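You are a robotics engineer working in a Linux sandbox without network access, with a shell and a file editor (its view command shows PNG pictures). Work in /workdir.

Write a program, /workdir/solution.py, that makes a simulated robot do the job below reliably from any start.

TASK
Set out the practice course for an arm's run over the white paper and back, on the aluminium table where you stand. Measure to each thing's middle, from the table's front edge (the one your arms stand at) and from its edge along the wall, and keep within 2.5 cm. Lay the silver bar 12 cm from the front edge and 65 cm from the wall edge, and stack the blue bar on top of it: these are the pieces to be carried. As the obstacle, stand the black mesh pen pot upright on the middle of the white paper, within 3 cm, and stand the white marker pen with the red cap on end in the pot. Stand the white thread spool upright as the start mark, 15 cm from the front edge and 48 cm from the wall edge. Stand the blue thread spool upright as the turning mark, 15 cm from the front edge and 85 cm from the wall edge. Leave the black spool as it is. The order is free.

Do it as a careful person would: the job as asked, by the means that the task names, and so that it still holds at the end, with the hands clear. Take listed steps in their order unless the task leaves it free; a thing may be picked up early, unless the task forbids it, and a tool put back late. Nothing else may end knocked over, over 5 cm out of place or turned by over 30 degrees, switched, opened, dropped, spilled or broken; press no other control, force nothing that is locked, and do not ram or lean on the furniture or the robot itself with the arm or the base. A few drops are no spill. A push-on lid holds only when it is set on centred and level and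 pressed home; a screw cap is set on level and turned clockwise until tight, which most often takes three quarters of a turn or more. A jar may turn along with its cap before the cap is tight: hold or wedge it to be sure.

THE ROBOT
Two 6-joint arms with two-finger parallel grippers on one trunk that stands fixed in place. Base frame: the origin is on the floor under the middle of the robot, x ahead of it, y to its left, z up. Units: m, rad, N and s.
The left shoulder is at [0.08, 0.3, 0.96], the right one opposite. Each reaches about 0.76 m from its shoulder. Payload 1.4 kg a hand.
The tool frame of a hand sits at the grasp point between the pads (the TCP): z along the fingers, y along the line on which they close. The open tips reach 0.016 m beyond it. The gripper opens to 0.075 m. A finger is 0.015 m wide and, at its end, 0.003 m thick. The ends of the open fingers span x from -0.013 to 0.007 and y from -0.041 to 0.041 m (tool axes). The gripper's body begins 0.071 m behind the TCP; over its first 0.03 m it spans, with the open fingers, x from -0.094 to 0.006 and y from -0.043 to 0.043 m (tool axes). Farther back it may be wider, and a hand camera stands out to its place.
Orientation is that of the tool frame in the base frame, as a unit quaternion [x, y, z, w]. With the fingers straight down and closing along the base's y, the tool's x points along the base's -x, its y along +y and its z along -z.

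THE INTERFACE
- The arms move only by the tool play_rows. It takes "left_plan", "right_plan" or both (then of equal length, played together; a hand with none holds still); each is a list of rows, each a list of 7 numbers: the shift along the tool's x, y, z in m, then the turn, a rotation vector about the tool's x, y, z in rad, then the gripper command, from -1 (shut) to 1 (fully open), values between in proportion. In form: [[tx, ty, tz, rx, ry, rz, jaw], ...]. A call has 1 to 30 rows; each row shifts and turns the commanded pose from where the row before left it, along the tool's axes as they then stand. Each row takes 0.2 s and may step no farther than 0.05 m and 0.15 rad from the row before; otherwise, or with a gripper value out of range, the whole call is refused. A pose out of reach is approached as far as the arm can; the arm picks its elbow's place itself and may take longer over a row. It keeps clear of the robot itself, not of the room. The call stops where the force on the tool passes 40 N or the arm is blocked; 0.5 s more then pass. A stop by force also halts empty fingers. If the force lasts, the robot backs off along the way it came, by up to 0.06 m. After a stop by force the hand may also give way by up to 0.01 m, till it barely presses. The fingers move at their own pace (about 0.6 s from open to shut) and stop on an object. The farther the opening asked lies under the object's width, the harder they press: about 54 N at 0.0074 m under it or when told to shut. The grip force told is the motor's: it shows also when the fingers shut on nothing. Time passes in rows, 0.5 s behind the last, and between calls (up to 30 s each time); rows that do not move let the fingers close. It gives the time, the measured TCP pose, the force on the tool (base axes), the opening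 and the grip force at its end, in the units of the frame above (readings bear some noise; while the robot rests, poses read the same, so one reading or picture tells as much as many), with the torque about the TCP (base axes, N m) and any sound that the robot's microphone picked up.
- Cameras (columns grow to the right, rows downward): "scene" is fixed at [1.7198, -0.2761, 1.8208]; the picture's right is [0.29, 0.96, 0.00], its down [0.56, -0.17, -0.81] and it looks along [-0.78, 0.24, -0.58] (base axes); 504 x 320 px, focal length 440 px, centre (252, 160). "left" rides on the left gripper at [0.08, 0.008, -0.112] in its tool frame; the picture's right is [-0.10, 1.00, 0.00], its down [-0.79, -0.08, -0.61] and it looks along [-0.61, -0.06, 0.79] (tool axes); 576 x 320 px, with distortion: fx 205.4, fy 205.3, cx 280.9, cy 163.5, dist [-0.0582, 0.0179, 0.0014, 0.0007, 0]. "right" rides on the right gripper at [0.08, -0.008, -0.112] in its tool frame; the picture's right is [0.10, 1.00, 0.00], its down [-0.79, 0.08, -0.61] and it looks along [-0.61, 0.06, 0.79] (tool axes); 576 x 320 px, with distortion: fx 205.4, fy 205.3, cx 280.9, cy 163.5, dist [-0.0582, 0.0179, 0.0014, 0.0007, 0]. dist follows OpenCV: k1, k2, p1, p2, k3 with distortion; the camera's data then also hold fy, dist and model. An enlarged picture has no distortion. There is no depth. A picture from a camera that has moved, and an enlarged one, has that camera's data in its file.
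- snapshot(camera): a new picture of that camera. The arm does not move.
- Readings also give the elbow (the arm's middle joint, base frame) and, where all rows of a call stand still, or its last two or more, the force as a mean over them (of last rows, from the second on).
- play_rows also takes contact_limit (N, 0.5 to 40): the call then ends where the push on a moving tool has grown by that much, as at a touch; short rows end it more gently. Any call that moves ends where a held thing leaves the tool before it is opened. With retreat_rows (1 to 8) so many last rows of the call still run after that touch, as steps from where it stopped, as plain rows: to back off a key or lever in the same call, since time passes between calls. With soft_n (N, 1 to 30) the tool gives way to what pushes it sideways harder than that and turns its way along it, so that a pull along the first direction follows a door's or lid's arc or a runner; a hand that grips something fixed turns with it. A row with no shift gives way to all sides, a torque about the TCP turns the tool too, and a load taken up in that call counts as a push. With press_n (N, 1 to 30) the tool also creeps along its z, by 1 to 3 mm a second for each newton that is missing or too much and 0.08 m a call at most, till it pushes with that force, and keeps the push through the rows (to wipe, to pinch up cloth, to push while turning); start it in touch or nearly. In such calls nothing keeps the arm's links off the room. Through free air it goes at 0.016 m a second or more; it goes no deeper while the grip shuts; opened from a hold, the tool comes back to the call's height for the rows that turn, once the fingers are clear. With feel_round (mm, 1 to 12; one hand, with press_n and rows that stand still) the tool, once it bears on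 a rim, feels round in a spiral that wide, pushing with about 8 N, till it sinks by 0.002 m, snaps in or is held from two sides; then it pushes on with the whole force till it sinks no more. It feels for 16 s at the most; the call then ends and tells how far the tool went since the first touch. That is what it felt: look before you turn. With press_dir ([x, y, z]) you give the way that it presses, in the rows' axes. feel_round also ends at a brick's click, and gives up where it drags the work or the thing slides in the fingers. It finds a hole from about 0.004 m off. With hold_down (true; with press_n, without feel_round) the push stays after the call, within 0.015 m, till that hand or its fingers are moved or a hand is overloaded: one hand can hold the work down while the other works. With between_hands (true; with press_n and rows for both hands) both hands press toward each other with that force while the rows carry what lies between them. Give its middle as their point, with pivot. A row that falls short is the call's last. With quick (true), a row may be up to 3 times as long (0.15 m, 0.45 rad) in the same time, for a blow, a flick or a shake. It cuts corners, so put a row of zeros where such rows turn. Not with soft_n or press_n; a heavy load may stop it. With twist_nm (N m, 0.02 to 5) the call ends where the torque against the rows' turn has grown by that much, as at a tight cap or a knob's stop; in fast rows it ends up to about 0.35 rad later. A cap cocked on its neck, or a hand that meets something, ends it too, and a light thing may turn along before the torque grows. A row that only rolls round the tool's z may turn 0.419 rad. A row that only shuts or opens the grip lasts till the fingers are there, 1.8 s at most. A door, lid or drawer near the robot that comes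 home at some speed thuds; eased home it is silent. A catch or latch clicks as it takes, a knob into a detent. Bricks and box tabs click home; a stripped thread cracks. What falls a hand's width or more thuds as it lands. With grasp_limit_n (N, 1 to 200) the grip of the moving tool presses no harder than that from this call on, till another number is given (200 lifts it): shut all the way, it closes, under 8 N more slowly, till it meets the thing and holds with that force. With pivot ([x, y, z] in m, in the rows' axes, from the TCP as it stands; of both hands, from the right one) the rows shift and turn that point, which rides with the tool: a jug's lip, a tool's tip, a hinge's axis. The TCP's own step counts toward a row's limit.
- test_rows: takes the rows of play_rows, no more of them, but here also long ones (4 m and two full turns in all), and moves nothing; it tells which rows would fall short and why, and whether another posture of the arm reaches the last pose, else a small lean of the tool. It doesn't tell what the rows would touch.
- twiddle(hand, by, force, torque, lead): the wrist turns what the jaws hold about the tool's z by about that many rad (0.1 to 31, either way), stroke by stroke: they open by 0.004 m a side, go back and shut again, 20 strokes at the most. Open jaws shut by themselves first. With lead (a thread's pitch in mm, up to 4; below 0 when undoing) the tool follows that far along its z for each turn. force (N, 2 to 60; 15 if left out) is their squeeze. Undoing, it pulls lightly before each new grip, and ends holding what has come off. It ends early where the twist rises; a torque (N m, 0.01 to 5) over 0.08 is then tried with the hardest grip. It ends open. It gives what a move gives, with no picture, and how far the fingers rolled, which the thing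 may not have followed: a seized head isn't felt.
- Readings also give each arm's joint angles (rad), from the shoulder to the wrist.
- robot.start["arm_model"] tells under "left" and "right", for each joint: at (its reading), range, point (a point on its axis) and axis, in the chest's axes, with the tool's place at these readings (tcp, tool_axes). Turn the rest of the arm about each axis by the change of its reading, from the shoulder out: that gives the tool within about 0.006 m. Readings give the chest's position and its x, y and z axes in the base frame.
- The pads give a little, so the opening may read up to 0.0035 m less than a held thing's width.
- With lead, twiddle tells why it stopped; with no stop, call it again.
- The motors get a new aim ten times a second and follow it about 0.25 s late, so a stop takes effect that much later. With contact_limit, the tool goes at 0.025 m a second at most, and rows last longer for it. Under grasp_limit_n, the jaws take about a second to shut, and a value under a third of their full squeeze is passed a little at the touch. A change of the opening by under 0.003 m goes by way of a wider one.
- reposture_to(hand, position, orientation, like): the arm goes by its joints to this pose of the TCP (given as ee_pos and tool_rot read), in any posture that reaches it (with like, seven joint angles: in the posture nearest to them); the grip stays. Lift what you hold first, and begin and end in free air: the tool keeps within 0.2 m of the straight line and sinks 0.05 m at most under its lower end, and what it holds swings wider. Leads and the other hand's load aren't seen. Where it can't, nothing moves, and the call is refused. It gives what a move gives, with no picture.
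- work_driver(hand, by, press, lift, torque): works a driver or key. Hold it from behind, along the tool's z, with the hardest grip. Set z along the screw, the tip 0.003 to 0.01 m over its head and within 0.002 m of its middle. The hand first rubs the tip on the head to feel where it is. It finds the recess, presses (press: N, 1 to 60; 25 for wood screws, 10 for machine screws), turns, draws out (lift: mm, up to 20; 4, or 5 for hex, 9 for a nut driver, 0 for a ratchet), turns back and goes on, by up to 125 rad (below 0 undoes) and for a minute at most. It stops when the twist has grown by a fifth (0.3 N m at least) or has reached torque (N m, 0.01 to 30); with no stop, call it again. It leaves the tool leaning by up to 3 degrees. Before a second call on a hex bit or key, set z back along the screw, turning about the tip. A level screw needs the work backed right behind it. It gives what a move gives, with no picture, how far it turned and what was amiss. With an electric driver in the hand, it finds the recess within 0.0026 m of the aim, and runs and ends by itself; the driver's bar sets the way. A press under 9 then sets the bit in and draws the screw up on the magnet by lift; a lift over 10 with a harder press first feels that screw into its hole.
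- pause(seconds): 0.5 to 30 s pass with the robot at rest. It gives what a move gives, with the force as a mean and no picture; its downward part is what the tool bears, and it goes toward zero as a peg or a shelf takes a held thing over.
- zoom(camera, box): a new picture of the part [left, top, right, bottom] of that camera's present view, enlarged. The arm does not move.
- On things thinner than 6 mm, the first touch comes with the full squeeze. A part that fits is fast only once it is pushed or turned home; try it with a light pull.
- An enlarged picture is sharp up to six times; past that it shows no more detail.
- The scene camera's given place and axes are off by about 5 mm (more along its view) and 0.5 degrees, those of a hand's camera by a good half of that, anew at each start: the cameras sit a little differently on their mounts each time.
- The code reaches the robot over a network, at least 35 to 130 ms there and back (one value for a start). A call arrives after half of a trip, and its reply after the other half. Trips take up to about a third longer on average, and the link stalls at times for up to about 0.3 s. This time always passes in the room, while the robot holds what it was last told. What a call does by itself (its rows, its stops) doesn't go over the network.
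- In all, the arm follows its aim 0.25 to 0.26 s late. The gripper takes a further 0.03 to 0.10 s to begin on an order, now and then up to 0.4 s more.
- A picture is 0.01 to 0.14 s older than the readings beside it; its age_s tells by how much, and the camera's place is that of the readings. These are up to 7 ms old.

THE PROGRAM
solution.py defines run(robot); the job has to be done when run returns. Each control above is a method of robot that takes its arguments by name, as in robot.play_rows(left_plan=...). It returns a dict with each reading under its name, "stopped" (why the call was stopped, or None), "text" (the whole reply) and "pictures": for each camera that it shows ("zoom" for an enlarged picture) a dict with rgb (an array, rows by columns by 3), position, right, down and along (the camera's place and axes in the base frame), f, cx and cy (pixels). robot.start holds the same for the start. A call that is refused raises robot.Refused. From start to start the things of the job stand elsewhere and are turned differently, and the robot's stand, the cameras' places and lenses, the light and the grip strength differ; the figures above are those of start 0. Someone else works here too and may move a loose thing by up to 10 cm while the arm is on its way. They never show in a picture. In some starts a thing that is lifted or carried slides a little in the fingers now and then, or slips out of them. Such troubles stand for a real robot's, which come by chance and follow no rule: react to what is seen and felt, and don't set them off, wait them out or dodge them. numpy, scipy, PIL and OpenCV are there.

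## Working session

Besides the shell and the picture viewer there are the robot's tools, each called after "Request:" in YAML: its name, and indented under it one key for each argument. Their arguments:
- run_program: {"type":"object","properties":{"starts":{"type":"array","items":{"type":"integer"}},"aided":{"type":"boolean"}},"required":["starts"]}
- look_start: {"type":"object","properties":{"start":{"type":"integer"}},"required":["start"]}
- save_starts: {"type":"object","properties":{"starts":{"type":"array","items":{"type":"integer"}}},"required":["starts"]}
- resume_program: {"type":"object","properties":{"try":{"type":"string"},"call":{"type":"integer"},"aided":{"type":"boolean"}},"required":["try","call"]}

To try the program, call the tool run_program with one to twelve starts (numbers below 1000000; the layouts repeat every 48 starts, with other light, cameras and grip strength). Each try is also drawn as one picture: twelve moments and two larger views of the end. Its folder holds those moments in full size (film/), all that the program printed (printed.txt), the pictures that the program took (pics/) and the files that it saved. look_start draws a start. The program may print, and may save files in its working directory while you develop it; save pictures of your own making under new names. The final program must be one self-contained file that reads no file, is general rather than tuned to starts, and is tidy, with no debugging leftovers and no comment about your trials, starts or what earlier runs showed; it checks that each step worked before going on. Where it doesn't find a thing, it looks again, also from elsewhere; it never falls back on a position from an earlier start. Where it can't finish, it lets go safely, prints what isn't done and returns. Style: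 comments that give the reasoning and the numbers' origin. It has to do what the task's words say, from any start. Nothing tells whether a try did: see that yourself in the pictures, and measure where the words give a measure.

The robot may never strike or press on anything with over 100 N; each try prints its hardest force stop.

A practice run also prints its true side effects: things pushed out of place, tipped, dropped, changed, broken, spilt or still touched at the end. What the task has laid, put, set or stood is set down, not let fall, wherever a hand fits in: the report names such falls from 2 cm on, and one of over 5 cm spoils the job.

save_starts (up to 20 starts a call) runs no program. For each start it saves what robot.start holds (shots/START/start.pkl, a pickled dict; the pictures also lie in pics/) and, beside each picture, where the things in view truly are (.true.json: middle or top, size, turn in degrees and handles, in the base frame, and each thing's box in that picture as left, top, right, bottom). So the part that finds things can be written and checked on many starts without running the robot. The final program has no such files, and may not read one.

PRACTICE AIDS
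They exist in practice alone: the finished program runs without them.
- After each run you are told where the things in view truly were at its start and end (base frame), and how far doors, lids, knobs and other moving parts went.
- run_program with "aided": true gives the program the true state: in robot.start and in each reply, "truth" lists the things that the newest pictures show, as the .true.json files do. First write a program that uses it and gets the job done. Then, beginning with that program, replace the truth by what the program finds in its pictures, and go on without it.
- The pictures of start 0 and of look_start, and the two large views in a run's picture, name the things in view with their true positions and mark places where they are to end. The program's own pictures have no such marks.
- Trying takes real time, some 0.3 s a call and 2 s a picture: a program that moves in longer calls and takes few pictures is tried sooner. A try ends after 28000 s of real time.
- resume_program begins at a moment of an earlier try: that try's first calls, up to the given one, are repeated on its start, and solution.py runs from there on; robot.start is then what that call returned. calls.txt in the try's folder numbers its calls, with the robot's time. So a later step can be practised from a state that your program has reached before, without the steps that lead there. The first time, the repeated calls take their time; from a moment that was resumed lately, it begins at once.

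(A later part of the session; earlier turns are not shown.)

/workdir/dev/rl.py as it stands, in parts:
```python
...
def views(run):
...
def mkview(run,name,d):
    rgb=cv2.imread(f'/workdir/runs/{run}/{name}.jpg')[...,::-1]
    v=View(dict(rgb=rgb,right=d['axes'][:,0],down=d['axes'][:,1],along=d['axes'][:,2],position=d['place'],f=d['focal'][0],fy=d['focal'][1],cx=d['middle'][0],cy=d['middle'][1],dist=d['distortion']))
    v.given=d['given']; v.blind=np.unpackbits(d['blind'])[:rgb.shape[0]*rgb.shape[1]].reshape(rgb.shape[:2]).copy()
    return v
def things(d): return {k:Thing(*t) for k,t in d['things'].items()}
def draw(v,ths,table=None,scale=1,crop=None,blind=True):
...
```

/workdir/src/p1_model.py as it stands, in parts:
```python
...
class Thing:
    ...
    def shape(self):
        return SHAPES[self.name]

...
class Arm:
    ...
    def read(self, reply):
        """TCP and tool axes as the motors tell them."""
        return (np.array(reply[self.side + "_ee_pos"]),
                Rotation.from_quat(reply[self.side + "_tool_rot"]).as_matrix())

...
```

Request:
run_program:
  starts: [0,2,7,8,11,13,15,16,17,18,19,20]
  aided: true

```text
start 0: the program ran to its end; ended at 480 s after 470 calls; force stops 0; side effects: none; picture: runs/012_start0/film.png
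truly, at the start (base frame, m): raw aluminium bar middle [0.712, 0.091, 0.863], turned -88.0 degrees; aluminium table top top [0.871, 0.146, 0.85], turned -90.0 degrees; finished anodised bar middle [0.688, 0.397, 0.862], turned 64.0 degrees; pen pot middle [0.743, -0.13, 0.899], turned 177.0 degrees; sheet of paper middle [0.718, 0.102, 0.85]; marker pen middle [0.501, 0.274, 0.859], turned -155.0 degrees; part-used thread spool middle [0.464, -0.03, 0.895], turned 70.0 degrees; part-used thread spool middle [0.479, -0.347, 0.895], turned 0.0 degrees; computer plug middle [0.43, -0.55, 0.838], turned -90.0 degrees; thread spool middle [0.647, 0.495, 0.895], turned -90.0 degrees; power lead middle [0.636, -0.551, 0.836]
truly, at the end (base frame, m): raw aluminium bar middle [0.482, 0.091, 0.862], turned -89.0 degrees; aluminium table top top [0.871, 0.146, 0.85], turned -90.0 degrees; finished anodised bar middle [0.483, 0.091, 0.887], turned 90.0 degrees; pen pot middle [0.714, 0.098, 0.899], turned -115.0 degrees; sheet of paper middle [0.726, 0.111, 0.85]; marker pen middle [0.714, 0.097, 0.922], turned -13.0 degrees; part-used thread spool middle [0.51, 0.263, 0.895], turned 105.0 degrees; part-used thread spool middle [0.512, -0.105, 0.895], turned 30.0 degrees; computer plug middle [0.43, -0.55, 0.838], turned -90.0 degrees
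truly, parts that move: main switch turns from 0 (shut) to 90 (open) degrees: 90 at the start, 90 to 90 on the way, 90 at the end; feeder ram slides from 0 (shut) to 124 (open) mm: 0 at the start, 0 to 0 on the way, 0 at the end
The course is set out.

start 2: the program ran to its end; ended at 761 s after 859 calls; force stops 0; side effects: none; picture: runs/012_start2/film.png
truly, at the start (base frame, m): raw aluminium bar middle [0.725, 0.096, 0.863], turned -88.0 degrees; aluminium table top top [0.871, 0.146, 0.85], turned -90.0 degrees; finished anodised bar middle [0.653, 0.359, 0.862], turned -56.0 degrees; pen pot middle [0.611, -0.151, 0.899], turned -7.0 degrees; sheet of paper middle [0.718, 0.102, 0.85]; marker pen middle [0.453, 0.109, 0.859], turned -127.0 degrees; part-used thread spool middle [0.497, -0.02, 0.895], turned 162.0 degrees; part-used thread spool middle [0.575, -0.255, 0.895], turned 141.0 degrees; computer plug middle [0.43, -0.55, 0.838], turned -90.0 degrees; thread spool middle [0.647, 0.495, 0.895], turned -90.0 degrees; power lead middle [0.636, -0.551, 0.836]; keyboard lead middle [0.674, -0.603, 0.82]
truly, at the end (base frame, m): raw aluminium bar middle [0.48, 0.091, 0.862], turned -90.0 degrees; aluminium table top top [0.871, 0.146, 0.85], turned -90.0 degrees; finished anodised bar middle [0.478, 0.092, 0.887], turned -90.0 degrees; pen pot middle [0.714, 0.098, 0.899], turned 15.0 degrees; sheet of paper middle [0.71, 0.103, 0.85]; marker pen middle [0.444, 0.197, 0.859], turned -46.0 degrees; part-used thread spool middle [0.508, 0.26, 0.895], turned -168.0 degrees; part-used thread spool middle [0.509, -0.109, 0.895], turned 158.0 degrees; computer plug middle [0.43, -0.55, 0.838], turned -90.0 degrees
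truly, parts that move: main switch turns from 0 (shut) to 90 (open) degrees: 90 at the start, 90 to 90 on the way, 90 at the end; feeder ram slides from 0 (shut) to 124 (open) mm: 0 at the start, 0 to 0 on the way, 0 at the end
Looking again: the left arm was stopped: stopped in row 2 (left hand): the held thing left the tool; the commanded pose is now the measured one
Not in place: marker

start 7: the program ran to its end; ended at 547 s after 496 calls; force stops 0; side effects: none; picture: runs/012_start7/film.png
truly, at the start (base frame, m): raw aluminium bar middle [0.676, 0.11, 0.863], turned -87.0 degrees; aluminium table top top [0.822, 0.146, 0.85], turned -90.0 degrees; finished anodised bar middle [0.628, 0.282, 0.862], turned 67.0 degrees; pen pot middle [0.566, -0.111, 0.899], turned 92.0 degrees; sheet of paper middle [0.668, 0.102, 0.85]; marker pen middle [0.496, 0.325, 0.859], turned 147.0 degrees; part-used thread spool middle [0.417, -0.093, 0.895], turned 95.0 degrees; part-used thread spool middle [0.473, -0.322, 0.895], turned 168.0 degrees; computer plug middle [0.38, -0.55, 0.838], turned -90.0 degrees; thread spool middle [0.597, 0.495, 0.895], turned -90.0 degrees; power lead middle [0.586, -0.551, 0.836]; keyboard lead middle [0.624, -0.603, 0.82]
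truly, at the end (base frame, m): raw aluminium bar middle [0.426, 0.098, 0.862], turned -91.0 degrees; aluminium table top top [0.822, 0.146, 0.85], turned -90.0 degrees; finished anodised bar middle [0.425, 0.096, 0.887], turned 89.0 degrees; pen pot middle [0.673, 0.1, 0.899], turned 116.0 degrees; sheet of paper middle [0.663, 0.101, 0.85]; marker pen middle [0.665, 0.1, 0.922], turned -15.0 degrees; part-used thread spool middle [0.46, 0.265, 0.895], turned 143.0 degrees; part-used thread spool middle [0.459, -0.101, 0.895], turned -162.0 degrees; computer plug middle [0.38, -0.55, 0.838], turned -90.0 degrees
truly, parts that move: main switch turns from 0 (shut) to 90 (open) degrees: 90 at the start, 90 to 90 on the way, 90 at the end; feeder ram slides from 0 (shut) to 124 (open) mm: 0 at the start, 0 to 0 on the way, 0 at the end
Looking again: no longer where it was: white spool
Looking again: no longer where it was: marker
The course is set out.

start 8: the program ran to its end; ended at 521 s after 557 calls; force stops 0; side effects: none; picture: runs/012_start8/film.png
truly, at the start (base frame, m): raw aluminium bar middle [0.666, 0.099, 0.863], turned -87.0 degrees; aluminium table top top [0.822, 0.146, 0.85], turned -90.0 degrees; finished anodised bar middle [0.607, 0.369, 0.862], turned -19.0 degrees; pen pot middle [0.597, -0.18, 0.899], turned 0.0 degrees; sheet of paper middle [0.668, 0.102, 0.85]; marker pen middle [0.435, 0.181, 0.859], turned 158.0 degrees; part-used thread spool middle [0.396, -0.024, 0.895], turned -109.0 degrees; part-used thread spool middle [0.444, -0.297, 0.895], turned 44.0 degrees; thread spool middle [0.597, 0.495, 0.895], turned -90.0 degrees; power lead middle [0.586, -0.551, 0.836]; keyboard lead middle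 [0.624, -0.603, 0.82]
truly, at the end (base frame, m): raw aluminium bar middle [0.428, 0.099, 0.862], turned -89.0 degrees; aluminium table top top [0.822, 0.146, 0.85], turned -90.0 degrees; finished anodised bar middle [0.432, 0.1, 0.887], turned -89.0 degrees; pen pot middle [0.654, 0.101, 0.899], turned 30.0 degrees; sheet of paper middle [0.665, 0.107, 0.85]; marker pen middle [0.667, 0.099, 0.919], turned -19.0 degrees; part-used thread spool middle [0.457, 0.265, 0.895], turned -70.0 degrees; part-used thread spool middle [0.459, -0.105, 0.895], turned 67.0 degrees; computer plug middle [0.38, -0.55, 0.838], turned -90.0 degrees
truly, parts that move: main switch turns from 0 (shut) to 90 (open) degrees: 90 at the start, 90 to 90 on the way, 90 at the end; feeder ram slides from 0 (shut) to 124 (open) mm: 0 at the start, 0 to 0 on the way, 0 at the end
The course is set out.

start 11: the program ran to its end; ended at 400 s after 371 calls; force stops 0; side effects: none; picture: runs/012_start11/film.png
truly, at the start (base frame, m): raw aluminium bar middle [0.668, 0.096, 0.863], turned -87.0 degrees; aluminium table top top [0.822, 0.146, 0.85], turned -90.0 degrees; finished anodised bar middle [0.585, 0.362, 0.862], turned -63.0 degrees; pen pot middle [0.582, -0.187, 0.899], turned -173.0 degrees; sheet of paper middle [0.668, 0.102, 0.85]; marker pen middle [0.431, 0.158, 0.859], turned -162.0 degrees; part-used thread spool middle [0.404, -0.024, 0.895], turned -115.0 degrees; part-used thread spool middle [0.433, -0.249, 0.895], turned 110.0 degrees; computer plug middle [0.38, -0.55, 0.838], turned -90.0 degrees; thread spool middle [0.597, 0.495, 0.895], turned -90.0 degrees; main switch middle [0.22, 0.58, 0.748], turned to 90.0 degrees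 (shut 0.0, open 90.0); power lead middle [0.586, -0.551, 0.836]; keyboard lead middle [0.624, -0.603, 0.82]
truly, at the end (base frame, m): raw aluminium bar middle [0.431, 0.092, 0.862], turned -89.0 degrees; aluminium table top top [0.822, 0.146, 0.85], turned -90.0 degrees; finished anodised bar middle [0.43, 0.092, 0.887], turned -90.0 degrees; pen pot middle [0.671, 0.093, 0.899], turned -148.0 degrees; sheet of paper middle [0.659, 0.105, 0.85]; marker pen middle [0.684, 0.1, 0.919], turned 28.0 degrees; part-used thread spool middle [0.456, 0.262, 0.895], turned -78.0 degrees; part-used thread spool middle [0.458, -0.106, 0.895], turned 128.0 degrees; computer plug middle [0.38, -0.55, 0.838], turned -90.0 degrees; main switch middle [0.22, 0.58, 0.748], turned to 90.0 degrees (shut 0.0, open 90.0)
truly, parts that move: main switch turns from 0 (shut) to 90 (open) degrees: 90 at the start, 90 to 90 on the way, 90 at the end; feeder ram slides from 0 (shut) to 124 (open) mm: 0 at the start, 0 to 0 on the way, 0 at the end
The course is set out.

start 13: the program ran to its end; ended at 409 s after 442 calls; force stops 0; side effects: none; picture: runs/012_start13/film.png
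truly, at the start (base frame, m): raw aluminium bar middle [0.666, 0.106, 0.863], turned -87.0 degrees; aluminium table top top [0.822, 0.146, 0.85], turned -90.0 degrees; finished anodised bar middle [0.563, 0.362, 0.862], turned -95.0 degrees; pen pot middle [0.638, -0.247, 0.899], turned 6.0 degrees; sheet of paper middle [0.668, 0.102, 0.85]; marker pen middle [0.359, 0.17, 0.859], turned 74.0 degrees; part-used thread spool middle [0.436, -0.108, 0.895], turned 38.0 degrees; part-used thread spool middle [0.467, -0.198, 0.895], turned 145.0 degrees; computer plug middle [0.38, -0.55, 0.838], turned -90.0 degrees; thread spool middle [0.597, 0.495, 0.895], turned -90.0 degrees; power lead middle [0.586, -0.551, 0.836]; keyboard lead middle [0.624, -0.603, 0.82]
truly, at the end (base frame, m): raw aluminium bar middle [0.427, 0.091, 0.862], turned -90.0 degrees; aluminium table top top [0.822, 0.146, 0.85], turned -90.0 degrees; finished anodised bar middle [0.429, 0.091, 0.887], turned -90.0 degrees; pen pot middle [0.658, 0.107, 0.899], turned 18.0 degrees; sheet of paper middle [0.665, 0.102, 0.85]; marker pen middle [0.674, 0.103, 0.92], turned -17.0 degrees; part-used thread spool middle [0.458, 0.261, 0.895], turned 79.0 degrees; part-used thread spool middle [0.458, -0.109, 0.895], turned 157.0 degrees; computer plug middle [0.38, -0.55, 0.838], turned -90.0 degrees
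truly, parts that move: main switch turns from 0 (shut) to 90 (open) degrees: 90 at the start, 90 to 90 on the way, 90 at the end; feeder ram slides from 0 (shut) to 124 (open) mm: 0 at the start, 0 to 0 on the way, 0 at the end
The course is set out.

start 15: the program ran to its end; ended at 472 s after 567 calls; force stops 0; side effects: none; picture: runs/012_start15/film.png
truly, at the start (base frame, m): raw aluminium bar middle [0.713, 0.159, 0.863], turned -88.0 degrees; aluminium table top top [0.871, 0.196, 0.85], turned -90.0 degrees; finished anodised bar middle [0.592, 0.354, 0.862], turned 115.0 degrees; pen pot middle [0.7, -0.19, 0.899], turned 98.0 degrees; sheet of paper middle [0.718, 0.152, 0.85]; marker pen middle [0.438, 0.321, 0.859], turned 50.0 degrees; part-used thread spool middle [0.499, 0.0, 0.895], turned 166.0 degrees; part-used thread spool middle [0.523, -0.266, 0.895], turned 90.0 degrees; computer plug middle [0.43, -0.5, 0.838], turned -90.0 degrees; power lead middle [0.636, -0.501, 0.836]; thread spool middle [0.647, 0.545, 0.895], turned -90.0 degrees; keyboard lead middle [0.674, -0.553, 0.82]
truly, at the end (base frame, m): raw aluminium bar middle [0.48, 0.145, 0.862], turned -90.0 degrees; aluminium table top top [0.871, 0.196, 0.85], turned -90.0 degrees; finished anodised bar middle [0.478, 0.146, 0.887], turned 90.0 degrees; pen pot middle [0.723, 0.153, 0.899], turned -170.0 degrees; sheet of paper middle [0.71, 0.152, 0.85]; marker pen middle [0.737, 0.148, 0.919], turned -17.0 degrees; part-used thread spool middle [0.512, 0.314, 0.895], turned -159.0 degrees; part-used thread spool middle [0.507, -0.055, 0.895], turned 114.0 degrees; computer plug middle [0.43, -0.5, 0.838], turned -90.0 degrees
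truly, parts that move: main switch turns from 0 (shut) to 90 (open) degrees: 90 at the start, 90 to 90 on the way, 90 at the end
The course is set out.

start 16: the program ran to its end; ended at 509 s after 516 calls; force stops 0; side effects: none; picture: runs/012_start16/film.png
truly, at the start (base frame, m): raw aluminium bar middle [0.677, 0.098, 0.863], turned -87.0 degrees; aluminium table top top [0.822, 0.146, 0.85], turned -90.0 degrees; finished anodised bar middle [0.554, 0.348, 0.862], turned -81.0 degrees; pen pot middle [0.722, -0.127, 0.899], turned 179.0 degrees; sheet of paper middle [0.668, 0.102, 0.85]; marker pen middle [0.47, 0.139, 0.859], turned -160.0 degrees; part-used thread spool middle [0.431, -0.091, 0.895], turned 133.0 degrees; part-used thread spool middle [0.46, -0.337, 0.895], turned -115.0 degrees; computer plug middle [0.38, -0.55, 0.838], turned -90.0 degrees; thread spool middle [0.597, 0.495, 0.895], turned -90.0 degrees; power lead middle [0.586, -0.551, 0.836]; keyboard lead middle [0.624, -0.603, 0.82]
truly, at the end (base frame, m): raw aluminium bar middle [0.429, 0.104, 0.862], turned -89.0 degrees; aluminium table top top [0.822, 0.146, 0.85], turned -90.0 degrees; finished anodised bar middle [0.427, 0.108, 0.887], turned -89.0 degrees; pen pot middle [0.67, 0.102, 0.899], turned -142.0 degrees; sheet of paper middle [0.659, 0.106, 0.85]; marker pen middle [0.669, 0.105, 0.922], turned -15.0 degrees; part-used thread spool middle [0.457, 0.27, 0.895], turned 170.0 degrees; part-used thread spool middle [0.463, -0.101, 0.895], turned -79.0 degrees; computer plug middle [0.38, -0.55, 0.838], turned -90.0 degrees
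truly, parts that move: main switch turns from 0 (shut) to 90 (open) degrees: 90 at the start, 90 to 90 on the way, 90 at the end; escape key slides from 0 (shut) to 3 (open) mm: -0 at the start, -0 to -0 on the way, -0 at the end
The course is set out.

start 17: the program ran to its end; ended at 546 s after 533 calls; force stops 1, the hardest at 40 N; side effects: none; picture: runs/012_start17/film.png
truly, at the start (base frame, m): raw aluminium bar middle [0.716, 0.09, 0.863], turned -88.0 degrees; aluminium table top top [0.871, 0.146, 0.85], turned -90.0 degrees; finished anodised bar middle [0.659, 0.295, 0.862], turned -30.0 degrees; pen pot middle [0.636, -0.196, 0.899], turned -90.0 degrees; sheet of paper middle [0.718, 0.102, 0.85]; marker pen middle [0.49, 0.115, 0.859], turned 42.0 degrees; part-used thread spool middle [0.465, -0.086, 0.895], turned -42.0 degrees; part-used thread spool middle [0.51, -0.259, 0.895], turned 106.0 degrees; computer plug middle [0.43, -0.55, 0.838], turned -90.0 degrees; thread spool middle [0.647, 0.495, 0.895], turned -90.0 degrees; power lead middle [0.636, -0.551, 0.836]; keyboard lead middle [0.674, -0.603, 0.82]
truly, at the end (base frame, m): raw aluminium bar middle [0.487, 0.095, 0.862], turned -90.0 degrees; aluminium table top top [0.871, 0.146, 0.85], turned -90.0 degrees; finished anodised bar middle [0.484, 0.096, 0.887], turned -89.0 degrees; pen pot middle [0.725, 0.098, 0.899], turned -14.0 degrees; sheet of paper middle [0.719, 0.1, 0.85]; marker pen middle [0.741, 0.091, 0.92], turned -16.0 degrees; part-used thread spool middle [0.514, 0.265, 0.895], turned -1.0 degrees; part-used thread spool middle [0.51, -0.099, 0.895], turned 125.0 degrees; computer plug middle [0.43, -0.55, 0.838], turned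 -90.0 degrees
truly, parts that move: main switch turns from 0 (shut) to 90 (open) degrees: 90 at the start, 90 to 90 on the way, 90 at the end; feeder ram slides from 0 (shut) to 124 (open) mm: 0 at the start, 0 to 0 on the way, 0 at the end
Looking again: no longer where it was: blue bar
Looking again: the left arm stays 0.012 m off its aim
The course is set out.

start 18: the program ran to its end; ended at 963 s after 725 calls; force stops 0; side effects: none; picture: runs/012_start18/film.png
truly, at the start (base frame, m): raw aluminium bar middle [0.663, 0.093, 0.863], turned -88.0 degrees; aluminium table top top [0.822, 0.146, 0.85], turned -90.0 degrees; finished anodised bar middle [0.621, 0.372, 0.862], turned -28.0 degrees; pen pot middle [0.68, -0.159, 0.899], turned -179.0 degrees; sheet of paper middle [0.668, 0.102, 0.85]; marker pen middle [0.446, 0.161, 0.859], turned 98.0 degrees; part-used thread spool middle [0.413, -0.125, 0.895], turned -22.0 degrees; part-used thread spool middle [0.452, -0.335, 0.895], turned 123.0 degrees; computer plug middle [0.38, -0.55, 0.838], turned -90.0 degrees; thread spool middle [0.597, 0.495, 0.895], turned -90.0 degrees; power lead middle [0.586, -0.551, 0.836]; keyboard lead middle [0.624, -0.603, 0.82]
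truly, at the end (base frame, m): raw aluminium bar middle [0.476, 0.165, 0.862], turned 159.0 degrees; aluminium table top top [0.822, 0.146, 0.85], turned -90.0 degrees; finished anodised bar middle [0.442, 0.094, 0.862], turned 94.0 degrees; pen pot middle [0.67, 0.096, 0.899], turned -131.0 degrees; sheet of paper middle [0.675, 0.099, 0.85]; marker pen middle [0.428, 0.245, 0.858], turned -47.0 degrees; part-used thread spool middle [0.464, 0.262, 0.895], turned 21.0 degrees; part-used thread spool middle [0.461, -0.107, 0.895], turned 154.0 degrees; computer plug middle [0.38, -0.55, 0.838], turned -90.0 degrees
truly, parts that move: main switch turns from 0 (shut) to 90 (open) degrees: 90 at the start, 90 to 90 on the way, 90 at the end; feeder ram slides from 0 (shut) to 124 (open) mm: 0 at the start, 0 to 0 on the way, 0 at the end; escape key slides from 0 (shut) to 3 (open) mm: -0 at the start, -0 to -0 on the way, -0 at the end
Looking again: the fingers closed to 0.000 m on the marker
Looking again: no longer where it was: marker
Looking again: no longer where it was: blue bar
Looking again: no longer where it was: marker, silver bar
Looking again: no longer where it was: silver bar
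Looking again: the left arm stays 0.013 m off its aim
Looking again: the left arm stays 0.014 m off its aim
Looking again: the left arm stays 0.014 m off its aim
Looking again: the left arm stays 0.013 m off its aim
Looking again: the left arm stays 0.016 m off its aim
Not in place: silver bar, blue bar, marker

start 19: the program ran to its end; ended at 688 s after 585 calls; force stops 0; side effects: none; picture: runs/012_start19/film.png
truly, at the start (base frame, m): raw aluminium bar middle [0.67, 0.144, 0.863], turned -87.0 degrees; aluminium table top top [0.822, 0.196, 0.85], turned -90.0 degrees; finished anodised bar middle [0.601, 0.367, 0.862], turned -55.0 degrees; pen pot middle [0.648, -0.059, 0.899], turned 9.0 degrees; sheet of paper middle [0.668, 0.152, 0.85]; marker pen middle [0.44, 0.238, 0.859], turned -159.0 degrees; part-used thread spool middle [0.438, -0.062, 0.895], turned 139.0 degrees; part-used thread spool middle [0.504, -0.24, 0.895], turned -169.0 degrees; computer plug middle [0.38, -0.5, 0.838], turned -90.0 degrees; thread spool middle [0.597, 0.545, 0.895], turned -90.0 degrees; power lead middle [0.586, -0.501, 0.836]; keyboard lead middle [0.624, -0.553, 0.82]
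truly, at the end (base frame, m): raw aluminium bar middle [0.426, 0.151, 0.862], turned -89.0 degrees; aluminium table top top [0.822, 0.196, 0.85], turned -90.0 degrees; finished anodised bar middle [0.426, 0.151, 0.887], turned -90.0 degrees; pen pot middle [0.661, 0.154, 0.899], turned 13.0 degrees; sheet of paper middle [0.662, 0.154, 0.85]; marker pen middle [0.672, 0.149, 0.919], turned -14.0 degrees; part-used thread spool middle [0.453, 0.319, 0.895], turned -174.0 degrees; part-used thread spool middle [0.458, -0.049, 0.895], turned -145.0 degrees; computer plug middle [0.38, -0.5, 0.838], turned -90.0 degrees
truly, parts that move: main switch turns from 0 (shut) to 90 (open) degrees: 90 at the start, 90 to 90 on the way, 90 at the end; feeder ram slides from 0 (shut) to 124 (open) mm: 0 at the start, 0 to 0 on the way, 0 at the end
Looking again: the marker slipped out
Looking again: the left arm was stopped: stopped in row 1 (left hand): the held thing left the tool; the commanded pose is now the measured one
The course is set out.

start 20: the program ran to its end; ended at 537 s after 559 calls; force stops 0; side effects: none; picture: runs/012_start20/film.png
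truly, at the start (base frame, m): raw aluminium bar middle [0.709, 0.06, 0.863], turned -87.0 degrees; aluminium table top top [0.871, 0.096, 0.85], turned -90.0 degrees; finished anodised bar middle [0.665, 0.357, 0.862], turned 87.0 degrees; pen pot middle [0.626, -0.286, 0.899], turned 179.0 degrees; sheet of paper middle [0.718, 0.052, 0.85]; marker pen middle [0.503, 0.288, 0.859], turned 141.0 degrees; part-used thread spool middle [0.443, -0.078, 0.895], turned 54.0 degrees; part-used thread spool middle [0.515, -0.22, 0.895], turned -152.0 degrees; thread spool middle [0.647, 0.445, 0.895], turned -90.0 degrees; computer plug middle [0.43, -0.6, 0.838], turned -90.0 degrees; power lead middle [0.636, -0.601, 0.836]
truly, at the end (base frame, m): raw aluminium bar middle [0.484, 0.042, 0.862], turned -90.0 degrees; aluminium table top top [0.871, 0.096, 0.85], turned -90.0 degrees; finished anodised bar middle [0.486, 0.042, 0.887], turned 90.0 degrees; pen pot middle [0.728, 0.04, 0.899], turned -157.0 degrees; sheet of paper middle [0.713, 0.053, 0.85]; marker pen middle [0.728, 0.039, 0.922], turned -17.0 degrees; part-used thread spool middle [0.511, 0.213, 0.895], turned 117.0 degrees; part-used thread spool middle [0.51, -0.156, 0.895], turned -145.0 degrees; computer plug middle [0.43, -0.6, 0.838], turned -90.0 degrees
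truly, parts that move: main switch turns from 0 (shut) to 90 (open) degrees: 90 at the start, 90 to 90 on the way, 90 at the end; feeder ram slides from 0 (shut) to 124 (open) mm: 0 at the start, 0 to 0 on the way, 0 at the end
The course is set out.
```

```bash
cd /workdir; cat > dev/story.py <<'E'
import sys,re
for run in sys.argv[1:]:
    print('==',run); last=set()
    for l in open(f'/workdir/runs/{run}/dbg.txt'):
        l=l.rstrip()
        if ' MAP ' in l:
            items=re.findall(r'[a-z ]+\(.*?\)',l.split('s ',1)[1]); key=lambda s:(s.split('(')[0].strip(),)+tuple(round(float(x)*50) for x in re.findall(r'-?\d\.\d+',s))
            new=[i.strip() for i in items if key(i) not in last]; last={key(i) for i in items}
            print(l.split()[0],'MAP',l.split()[2],' '.join(new),'MISSING %d'%(8-len(items)) if 'MISSING' in l else '')
        elif 'LOWERED' in l: print('    low',l.split()[-1],end='; ')
        elif not l.startswith('  #'): print(l[:150])
E
python3 dev/story.py 012_start2 012_start18
```

```text
== 012_start2
#35 MAP 17s paper(0.359,0.638) black s(0.289,0.245) blue sp(0.216,0.997) blue ba(0.295,0.380,34) marker(0.095,0.631,-127) white s(0.138,0.761) pot(0.252,0.892) silver (0.366,0.645,-178) 
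#35 MOVE 0s left marker(0.095,0.631,-127) -> marker(0.090,0.540,-45) tilt 5/5 way 1 h3
    low -2.8; #91 MAP 0s marker(0.085,0.541,-46) 
#91 MOVE 0s left silver (0.366,0.645,-177) -> silver (0.120,0.650,0) tilt 55/55 way 1 h3
    low -0.2; #146 MAP 0s silver (0.121,0.650,-180) 
#146 MOVE 0s left blue ba(0.295,0.381,33) -> blue ba(0.121,0.650,-180,top) tilt 40/40 way 2 h5
    low 1.5; #203 MAP 0s blue ba(0.120,0.649,-0,top) 
#203 MOVE 0s left white s(0.137,0.760) -> white s(0.150,0.480) tilt 30/30 way 3 h8
    low -2.8; #261 MAP 0s white s(0.149,0.479) 
#261 MOVE 2s right pot(0.252,0.892) -> pot(0.120,0.750) tilt 35/35 way 1 h3
    low -0.1; #317 MAP 0s pot(0.116,0.749) 
#317 MOVE 0s left pot(0.116,0.749) -> pot(0.352,0.639) tilt 65/65 way 2 h3
    low 3.3; #374 MAP 0s pot(0.355,0.642) 
#374 MOVE 0s right blue sp(0.215,0.996) -> blue sp(0.150,0.850) tilt 25/25 way 1 h3
    low 4.3; #432 MAP 0s blue sp(0.150,0.849) 
#432 MOVE 1s left marker(0.086,0.541,-46) -> marker(0.090,0.540,-45) tilt 50/50 way 1 h3
    low -2.2; #487 MAP 0s marker(0.092,0.546,-46) 
#487 MOVE 1s left marker(0.092,0.546,-46) -> marker(0.090,0.540,-45) tilt 50/50 way 1 h3
    low -1.7; #545 MAP 0s marker(0.089,0.545,-46) 
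#545 MOVE 1s left marker(0.089,0.545,-46) -> marker(0.090,0.540,-45) tilt 50/50 way 1 h3
    low -3.1; #601 MAP 0s  
#601 MOVE 1s left marker(0.090,0.546,-46) -> marker(0.090,0.540,-45) tilt 50/50 way 1 h3
    low -1.8; #656 MAP 0s  
#656 MOVE 1s left marker(0.087,0.545,-46) -> marker(0.090,0.540,-45) tilt 50/50 way 1 h3
    low -1.1; #711 MAP 0s marker(0.091,0.545,-46) 
#711 MOVE 1s left marker(0.091,0.545,-46) -> marker(0.090,0.540,-45) tilt 50/50 way 1 h3
    low -2.1; #766 MAP 0s  
#766 MOVE 1s left marker(0.091,0.546,-46) -> marker(0.090,0.540,-45) tilt 50/50 way 1 h3
    low -2.7; #822 MAP 0s  
#822 MOVE 1s left marker(0.091,0.545,-46) -> marker(0.090,0.540,-45) tilt 50/50 way 1 h3
Looking again: the left arm was stopped: stopped in row 2 (left hand): the held thing left the tool; the commanded pose is now the measured one
#859 MAP 0s marker(0.087,0.543,-47) 
Not in place: marker
== 012_start18
#32 MAP 16s paper(0.359,0.640) black s(0.289,0.247) blue sp(0.142,1.078) blue ba(0.312,0.368,63) marker(0.136,0.581,97) white s(0.103,0.866) pot(0.371,0.901) silver (0.354,0.649,-178) 
#32 MOVE 1s left marker(0.136,0.581,97) -> marker(0.150,0.570,-22) tilt 5/5 way 1 h3
    low -2.2; #79 MAP 0s marker(0.151,0.573,-22) 
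#79 MOVE 0s left silver (0.354,0.649,-178) -> silver (0.120,0.650,0) tilt 45/45 way 1 h3
    low 2.3; #123 MAP 0s silver (0.122,0.651,179) 
#123 MOVE 0s left blue ba(0.312,0.370,63) -> blue ba(0.122,0.651,179,top) tilt 50/50 way 2 h5
    low 0.7; #171 MAP 0s blue ba(0.128,0.654,-2,top) 
#171 MOVE 0s left white s(0.102,0.867) -> white s(0.150,0.480) tilt 30/30 way 4 h5
    low -7.4; #223 MAP 0s white s(0.151,0.483) 
#223 MOVE 2s right pot(0.371,0.901) -> pot(0.180,0.750) tilt 50/50 way 1 h3
    low -1.4; #271 MAP 0s pot(0.175,0.754) 
#271 MOVE 1s left pot(0.175,0.754) -> pot(0.358,0.641) tilt 50/50 way 1 h3
    low 2.9; #315 MAP 0s pot(0.360,0.646) 
#315 MOVE 0s right blue sp(0.143,1.078) -> blue sp(0.150,0.850) tilt 15/15 way 1 h3
    low -3.7; #359 MAP 0s blue sp(0.151,0.849) 
#359 MOVE 0s left marker(0.152,0.573,-22) -> marker(0.360,0.646,lean0) tilt 15/95 way 3 h23
Looking again: the fingers closed to 0.000 m on the marker
#387 MAP 1s marker(0.174,0.601,156) 
#387 MOVE 1s left marker(0.174,0.601,156) -> marker(0.090,0.780,67) tilt 30/30 way 4 h8
Looking again: no longer where it was: marker
#406 MAP 0s  
#406 MOVE 1s left marker(0.174,0.601,156) -> marker(0.090,0.780,67) tilt 25/25 way 4 h8
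    low 3.8; Looking again: no longer where it was: blue bar
#463 MAP 2s blue ba(0.134,0.680,4) silver (0.115,0.641,-177) 
#463 MOVE 1s left blue ba(0.134,0.680,4) -> blue ba(0.090,0.780,22) tilt 35/35 way 3 h5
    low -0.9; Looking again: no longer where it was: marker, silver bar
#514 MAP 3s blue ba(0.137,0.648,140) marker(0.120,0.501,-67) silver (0.132,0.579,138) 
#514 MOVE 1s right blue ba(0.137,0.648,140) -> blue ba(0.090,0.780,45) tilt 35/35 way 1 h3
    low 1.7; Looking again: no longer where it was: silver bar
#565 MAP 4s marker(0.179,0.558,136) silver (0.382,0.306,-179) 
#565 MOVE 111s left marker(0.179,0.558,136) -> marker(0.060,0.780,90) tilt 15/15 way 2 h5
Looking again: the left arm stays 0.013 m off its aim
#597 MAP 2s  
#597 MOVE 102s left marker(0.178,0.560,134) -> marker(0.060,0.780,90) tilt 10/10 way 2 h5
Looking again: the left arm stays 0.014 m off its aim
#629 MAP 2s  
#629 MOVE 102s left marker(0.178,0.559,134) -> marker(0.060,0.780,90) tilt 20/20 way 2 h5
Looking again: the left arm stays 0.014 m off its aim
#659 MAP 2s  
#659 MOVE 104s left marker(0.179,0.559,135) -> marker(0.060,0.780,90) tilt 15/15 way 2 h5
Looking again: the left arm stays 0.013 m off its aim
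#693 MAP 3s  
#693 MOVE 101s left marker(0.179,0.559,134) -> marker(0.060,0.780,90) tilt 10/10 way 2 h5
Looking again: the left arm stays 0.016 m off its aim
#725 MAP 2s  
Not in place: silver bar, blue bar, marker
```

```bash
cd /workdir && awk '/^#359 MOVE/,/^#463 MAP/' runs/012_start18/dbg.txt | cut -c1-170 | grep -v CL; ls runs/012_start18/v3[5-9]* runs/012_start18/v4[0-2]* | xargs -n1 basename | tr '\n' ' '
```

```text
#359 MOVE 0s left marker(0.152,0.573,-22) -> marker(0.360,0.646,lean0) tilt 15/95 way 3 h23
  #360 l go [0.442 0.202 1.034] y-9 t15 err(ahead,side,up)[-1.   3.8  3.6] [0.9 0.4] F[-5.8  1.2 -3.2] w50.2 g0  
  #361 l go [0.479 0.186 1.024] y-15 t15 err(ahead,side,up)[ 0.8 -0.3  0.4] [-0.2  0.4] F[-8.   2.6 -5.1] w50.2 g0  
  #362 l go [0.502 0.152 0.944] y-22 t15 err(ahead,side,up)[-0.  -1.9  5.3] [0.2 0.2] F[-1.1  0.5  1.8] w50.2 g0  
  #369 aim corr [-0.1 -0.2  0. ] -0.6
  #370 l go [0.507 0.149 0.899] y-23 t15 err(ahead,side,up)[ 0.4 -0.6 -1.1] [-0.4  0.1] F[-1.3 -0.2  1.3] w50.2 g0  
  #371 l go [0.511 0.148 0.869] y-23 t15 err(ahead,side,up)[-0.4 -1.1 -1.7] [-0.3 -0.2] F[-5.1  2.9  1. ] w50.2 g0  
  #372 l fingers 0.000 -> w0.0 grip 39.6 z0.8674 F[-4.6  2.   0.3]
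  #373 PEEK lowered off(ahead,side,up) [-54.1 -14.9   1.7] {'yaw': -24.0, 'tilt': 18, 'foot_top_z': [0.847, 0.87]}
  #374 l fingers 0.050 -> w50.4 grip 0.0 z0.8678 F[-3.9  1.2  1.1]
  #375 l go [0.511 0.148 0.896] y-23 t15 err(ahead,side,up)[ -4.2  -0.5 -10.5] [ 0.  -1.5] F[-2.5 -0.4 -2.2] w50.4 g0  
  #376 l go [0.511 0.148 0.896] y-23 t15 err(ahead,side,up)[-0.4  0.3 -3.1] [ 0.  -0.6] F[ 3.2 -1.6 -1.3] w50.4 g0  
  #377 l go [0.502 0.152 0.942] y-23 t15 err(ahead,side,up)[ 0.6  0.7 -0.7] [ 0.1 -0. ] F[-2.1  0.3 -2.3] w50.4 g0  
Looking again: the fingers closed to 0.000 m on the marker
  #378 l go [0.489 0.169 1.027] y-23 t15 err(ahead,side,up)[-0.5 -2.6 13.6] [-0.3  2.2] F[ 2.4 -1.9  2.7] w50.4 g0  
  #379 l go [0.489 0.169 1.027] y-23 t15 err(ahead,side,up)[-0.7  0.4 -2.5] [ 0.1 -0.4] F[-8.9  2.8 -3.2] w50.4 g0  
  #380 l go [0.168 0.468 1.03 ] y57 t15 err(ahead,side,up)[ 2.5 -0.2  0.7] [ 0.2 -0.1] F[ 1.3 -2.8 -1. ] w50.4 g0  
  #381 l fingers 0.075 -> w75.0 grip 0.0 z1.0306 F[0.4 2.  1.5]
#387 MAP 1s paper(0.366,0.644) blue sp(0.151,0.849) blue ba(0.128,0.654,-2,top) silver (0.122,0.651,179) white s(0.151,0.483) pot(0.360,0.646) black s(0.286,0.245) marker
#387 MOVE 1s left marker(0.174,0.601,156) -> marker(0.090,0.780,67) tilt 30/30 way 4 h8
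  #388 l go [0.382 0.213 1.032] y-10 t30 err(ahead,side,up)[-5.4  1.6 -1.9] [ 0.6 -0.5] F[-4.4  1.1 -3.6] w50.0 g0  
  #389 l go [0.429 0.165 0.942] y-24 t30 err(ahead,side,up)[3.8 0.4 6. ] [-0.1  0.8] F[-1.7  1.5  1.9] w50.0 g0  
Looking again: no longer where it was: marker
  #397 l go [0.427 0.179 1.033] y-24 t31 err(ahead,side,up)[ 1.6 -2.9 -9.6] [-0.6 -1.3] F[-0.3 -0.2 -2.8] w50.0 g0  
  #398 l go [0.427 0.179 1.033] y-24 t31 err(ahead,side,up)[ 0.5  0.2 -0.1] [-0.  -0.1] F[ 1.  -1.2 -1.6] w50.0 g0  
  #399 l go [0.168 0.468 1.03 ] y57 t15 err(ahead,side,up)[-1.2  0.1 -2.1] [-0.1  0.1] F[ 1.3 -1.9 -3. ] w50.0 g0  
  #400 l fingers 0.075 -> w75.2 grip 0.0 z1.0278 F[ 0.1 -1.8 -1.9]
#406 MAP 0s paper(0.366,0.644) blue sp(0.151,0.849) blue ba(0.128,0.654,-2,top) silver (0.122,0.651,179) marker(0.174,0.601,156) white s(0.151,0.483) pot(0.360,0.646) bla
#406 MOVE 1s left marker(0.174,0.601,156) -> marker(0.090,0.780,67) tilt 25/25 way 4 h8
  #407 l go [0.374 0.216 1.033] y-10 t25 err(ahead,side,up)[-1.8  4.3  1.9] [ 0.7 -0.3] F[-3.4  2.  -3.1] w50.0 g0  
  #408 l go [0.419 0.169 0.943] y-24 t25 err(ahead,side,up)[4.4 1.  6.5] [0.3 1.1] F[-1.2  0.9  1.6] w50.0 g0  
  #415 aim corr [0. 0. 0.] 0.0
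  #416 l go [0.428 0.165 0.899] y-24 t25 err(ahead,side,up)[ 0.4 -2.4  0.3] [-0.7 -0.1] F[0.4 1.2 2.5] w50.0 g0  
  #417 l go [0.434 0.162 0.87 ] y-24 t25 err(ahead,side,up)[-0.5 -1.2 -0.6] [-0.5  0.1] F[ 0.3 -0.1  1.4] w50.0 g0  
  #418 l fingers 0.000 -> w19.1 grip 58.1 z0.8688 F[0.3 0.6 1.7]
  #419 PEEK gripped off(ahead,side,up) [-85.1  -0.4   1. ] {'yaw': -25.0, 'tilt': 23, 'foot_top_z': [0.846, 0.871]}
  #420 l go [0.434 0.162 0.898] y-24 t25 err(ahead,side,up)[ -4.6  -1.2 -13.2] [-0.3 -1.5] F[-0.4 -0.6 -2.5] w18.5 g58  
  #421 l go [0.434 0.162 0.898] y-24 t25 err(ahead,side,up)[-0.1 -0.3 -0.5] [-0.  -0.1] F[ 0.   0.1 -2.4] w18.5 g58  
  #422 l go [0.429 0.165 0.923] y-24 t25 err(ahead,side,up)[ 1.5 -0.1  1.4] [-0.  0.] F[ 2.8 -1.9 -1.8] w18.5 g58  
  #423 l go [0.422 0.163 0.948] y-27 t25 err(ahead,side,up)[-1.   1.8 -1. ] [1. 0.] F[ 0.4  0.3 -3.5] w18.5 g58  
  #424 l go [0.417 0.034 0.948] y-99 t25 err(ahead,side,up)[-1.7  0.3 10.3] [0.2 0.2] F[-7.7  5.2 -3.5] w18.5 g58  
  #425 l go [0.417 0.034 0.948] y-99 t25 err(ahead,side,up)[ 0.5 -0.   2.3] [-0.5  0.1] F[-2.9  3.1 -0.3] w18.5 g58  
  #426 l go [0.42  0.01  0.898] y-113 t25 err(ahead,side,up)[-2.4 -1.6 14.4] [ 1.2 -0.4] F[-6.1  3.8  3.8] w18.5 g58  
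  #427 l go [0.42  0.01  0.898] y-113 t25 err(ahead,side,up)[1.2 2.9 4.5] [-0.4  0.4] F[-2.2  1.4  5.7] w18.5 g58  
  #428 l go [0.42  0.01  0.898] y-113 t25 err(ahead,side,up)[1.7 3.1 1.2] [-0.5  0.2] F[ 0.7 -1.   6.2] w18.5 g58  
  #429 l go [0.42  0.01  0.898] y-113 t25 err(ahead,side,up)[1.3 3.4 0.1] [-0.4  0. ] F[-1.6  1.   7. ] w18.5 g59  
  #430 l go [0.42  0.01  0.898] y-113 t25 err(ahead,side,up)[ 1.7  3.6 -2.4] [-0.4  0.1] F[ 5.4 -3.7  6.9] w18.5 g58  
  #431 l go [0.42  0.01  0.898] y-113 t25 err(ahead,side,up)[ 1.   3.4 -2.5] [-0.3  0. ] F[ 2.8 -2.   4.3] w18.5 g58  
  #438 l go [0.42  0.01  0.898] y-113 t25 err(ahead,side,up)[ 0.6  2.2 -2.4] [-0.4  0.1] F[ 2.6 -1.4  2.5] w18.5 g58  
  #439 l go [0.417 0.034 0.948] y-99 t25 err(ahead,side,up)[ -3.8 -10.9 -19.7] [ 0.7 -1.5] F[ 6.3 -3.7  0.7] w18.5 g58  
  #440 l go [0.417 0.034 0.948] y-99 t25 err(ahead,side,up)[-3.5 -2.   4.4] [ 0.8 -0.1] F[-3.9  1.7 -3.1] w18.5 g58  
  #441 l go [0.422 0.163 0.948] y-27 t25 err(ahead,side,up)[ 3.3 -3.1 -2.8] [-1.1 -0.4] F[ 4.1 -2.   0.6] w18.5 g58  
  #442 l go [0.429 0.165 0.923] y-24 t25 err(ahead,side,up)[-0.8 -0.4  5.4] [0.1 0.8] F[ 1.6 -2.4  1.6] w18.5 g58  
  #443 l go [0.434 0.162 0.898] y-24 t25 err(ahead,side,up)[0.3 1.1 1.8] [ 0.4 -0.1] F[-2.3  0.1  0.9] w18.5 g57  
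  #444 PEEK above off(ahead,side,up) [-84.   -2.5  11.4] {'yaw': -23.0, 'tilt': 33, 'foot_top_z': [0.869, 0.932]}
  #449 l go [0.437 0.162 0.883] y-23 t26 err(ahead,side,up)[ 0.1  0.3 -8.4] [-0.1  0. ] F[-5.4  2.2  1.5] w18.5 g58  
  #449 LOWERED 3.8
  #450 PEEK lowered off(ahead,side,up) [-83.7  -1.7  11.1] {'yaw': -23.0, 'tilt': 32, 'foot_top_z': [0.844, 0.905]}
  #451 l fingers 0.050 -> w50.4 grip 0.1 z0.8690 F[-3.5  0.7  0.3]
  #452 l go [0.435 0.163 0.897] y-24 t24 err(ahead,side,up)[ -5.3  -1.  -11. ] [ 0.2 -1.4] F[-2.4  0.2 -2.7] w50.4 g0  
  #453 l go [0.435 0.163 0.897] y-24 t24 err(ahead,side,up)[ 0.4 -0.4  0.5] [ 0.  -0.4] F[-2.3  0.9 -2.8] w50.4 g0  
  #454 l go [0.421 0.17  0.942] y-24 t24 err(ahead,side,up)[-0.4  0.6 -0.3] [0.1 0.2] F[-1.5 -1.2 -4.4] w50.4 g0  
Looking again: no longer where it was: blue bar
  #455 l go [0.417 0.185 1.027] y-24 t25 err(ahead,side,up)[ 0.2 -0.6  0.5] [0.1 0. ] F[-0.8 -0.6 -2.8] w50.4 g0  
  #456 l go [0.168 0.468 1.03 ] y57 t15 err(ahead,side,up)[ 1.6 -1.   0.6] [-0.   0.1] F[ 1.1 -1.7 -1.3] w50.4 g0  
  #457 l fingers 0.075 -> w75.2 grip 0.0 z1.0307 F[-0.3 -2.  -2.3]
#463 MAP 2s paper(0.366,0.644) blue sp(0.151,0.849) marker(0.178,0.603,155) white s(0.151,0.483) pot(0.360,0.646) black s(0.286,0.245) blue ba(0.134,0.680,4) silver (0.11
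v359_scene.jpg v368_scene.jpg v369_left.jpg v373_left.jpg v387_scene.jpg v395_scene.jpg v396_left.jpg v406_scene.jpg v414_scene.jpg v415_left.jpg v419_left.jpg 
```

```bash
cd /workdir/dev && cat > t18.py <<'E'
"""t18 run thingname view... : crops round a thing with the map drawn"""
exec(open('/workdir/dev/rl.py').read())
run=sys.argv[1]; ims=[]; V=views(run)
for i,(n,name,d,tr) in enumerate(V):
    if name[1:].split('_')[0] in [a.zfill(3) for a in sys.argv[3:]]:
        v=mkview(run,name,d); T=things(d); print(name,sys.argv[2],tr.get(sys.argv[2],{}).get('centre'),tr.get(sys.argv[2],{}).get('yaw'),T[sys.argv[2]].centre if sys.argv[2] in T else None)
        im=draw(v,T.values(),None,2,(np.array(tr[sys.argv[2]]['centre']) if sys.argv[2] in tr else T[sys.argv[2]].centre,200)) if 'scene' in name else draw(v,T.values(),None,2,None,False)[:,200:1000]
        ims.append(cv2.resize(im,(int(im.shape[1]*400/im.shape[0]),400),interpolation=cv2.INTER_AREA))
cv2.imwrite('/tmp/x.png',np.hstack(ims))
E
python3 t18.py 012_start18 marker 368 369 373 395
```

```text
v368_scene marker [0.46, 0.168, 0.859] -22.0 [0.461 0.168 0.859]
v369_left marker [0.46, 0.168, 0.859] -22.0 [0.461 0.168 0.859]
v373_left marker [0.405, 0.175, 0.859] -24.0 [0.461 0.168 0.859]
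v395_scene marker [0.405, 0.175, 0.859] -24.0 [0.483 0.14  0.859]
```

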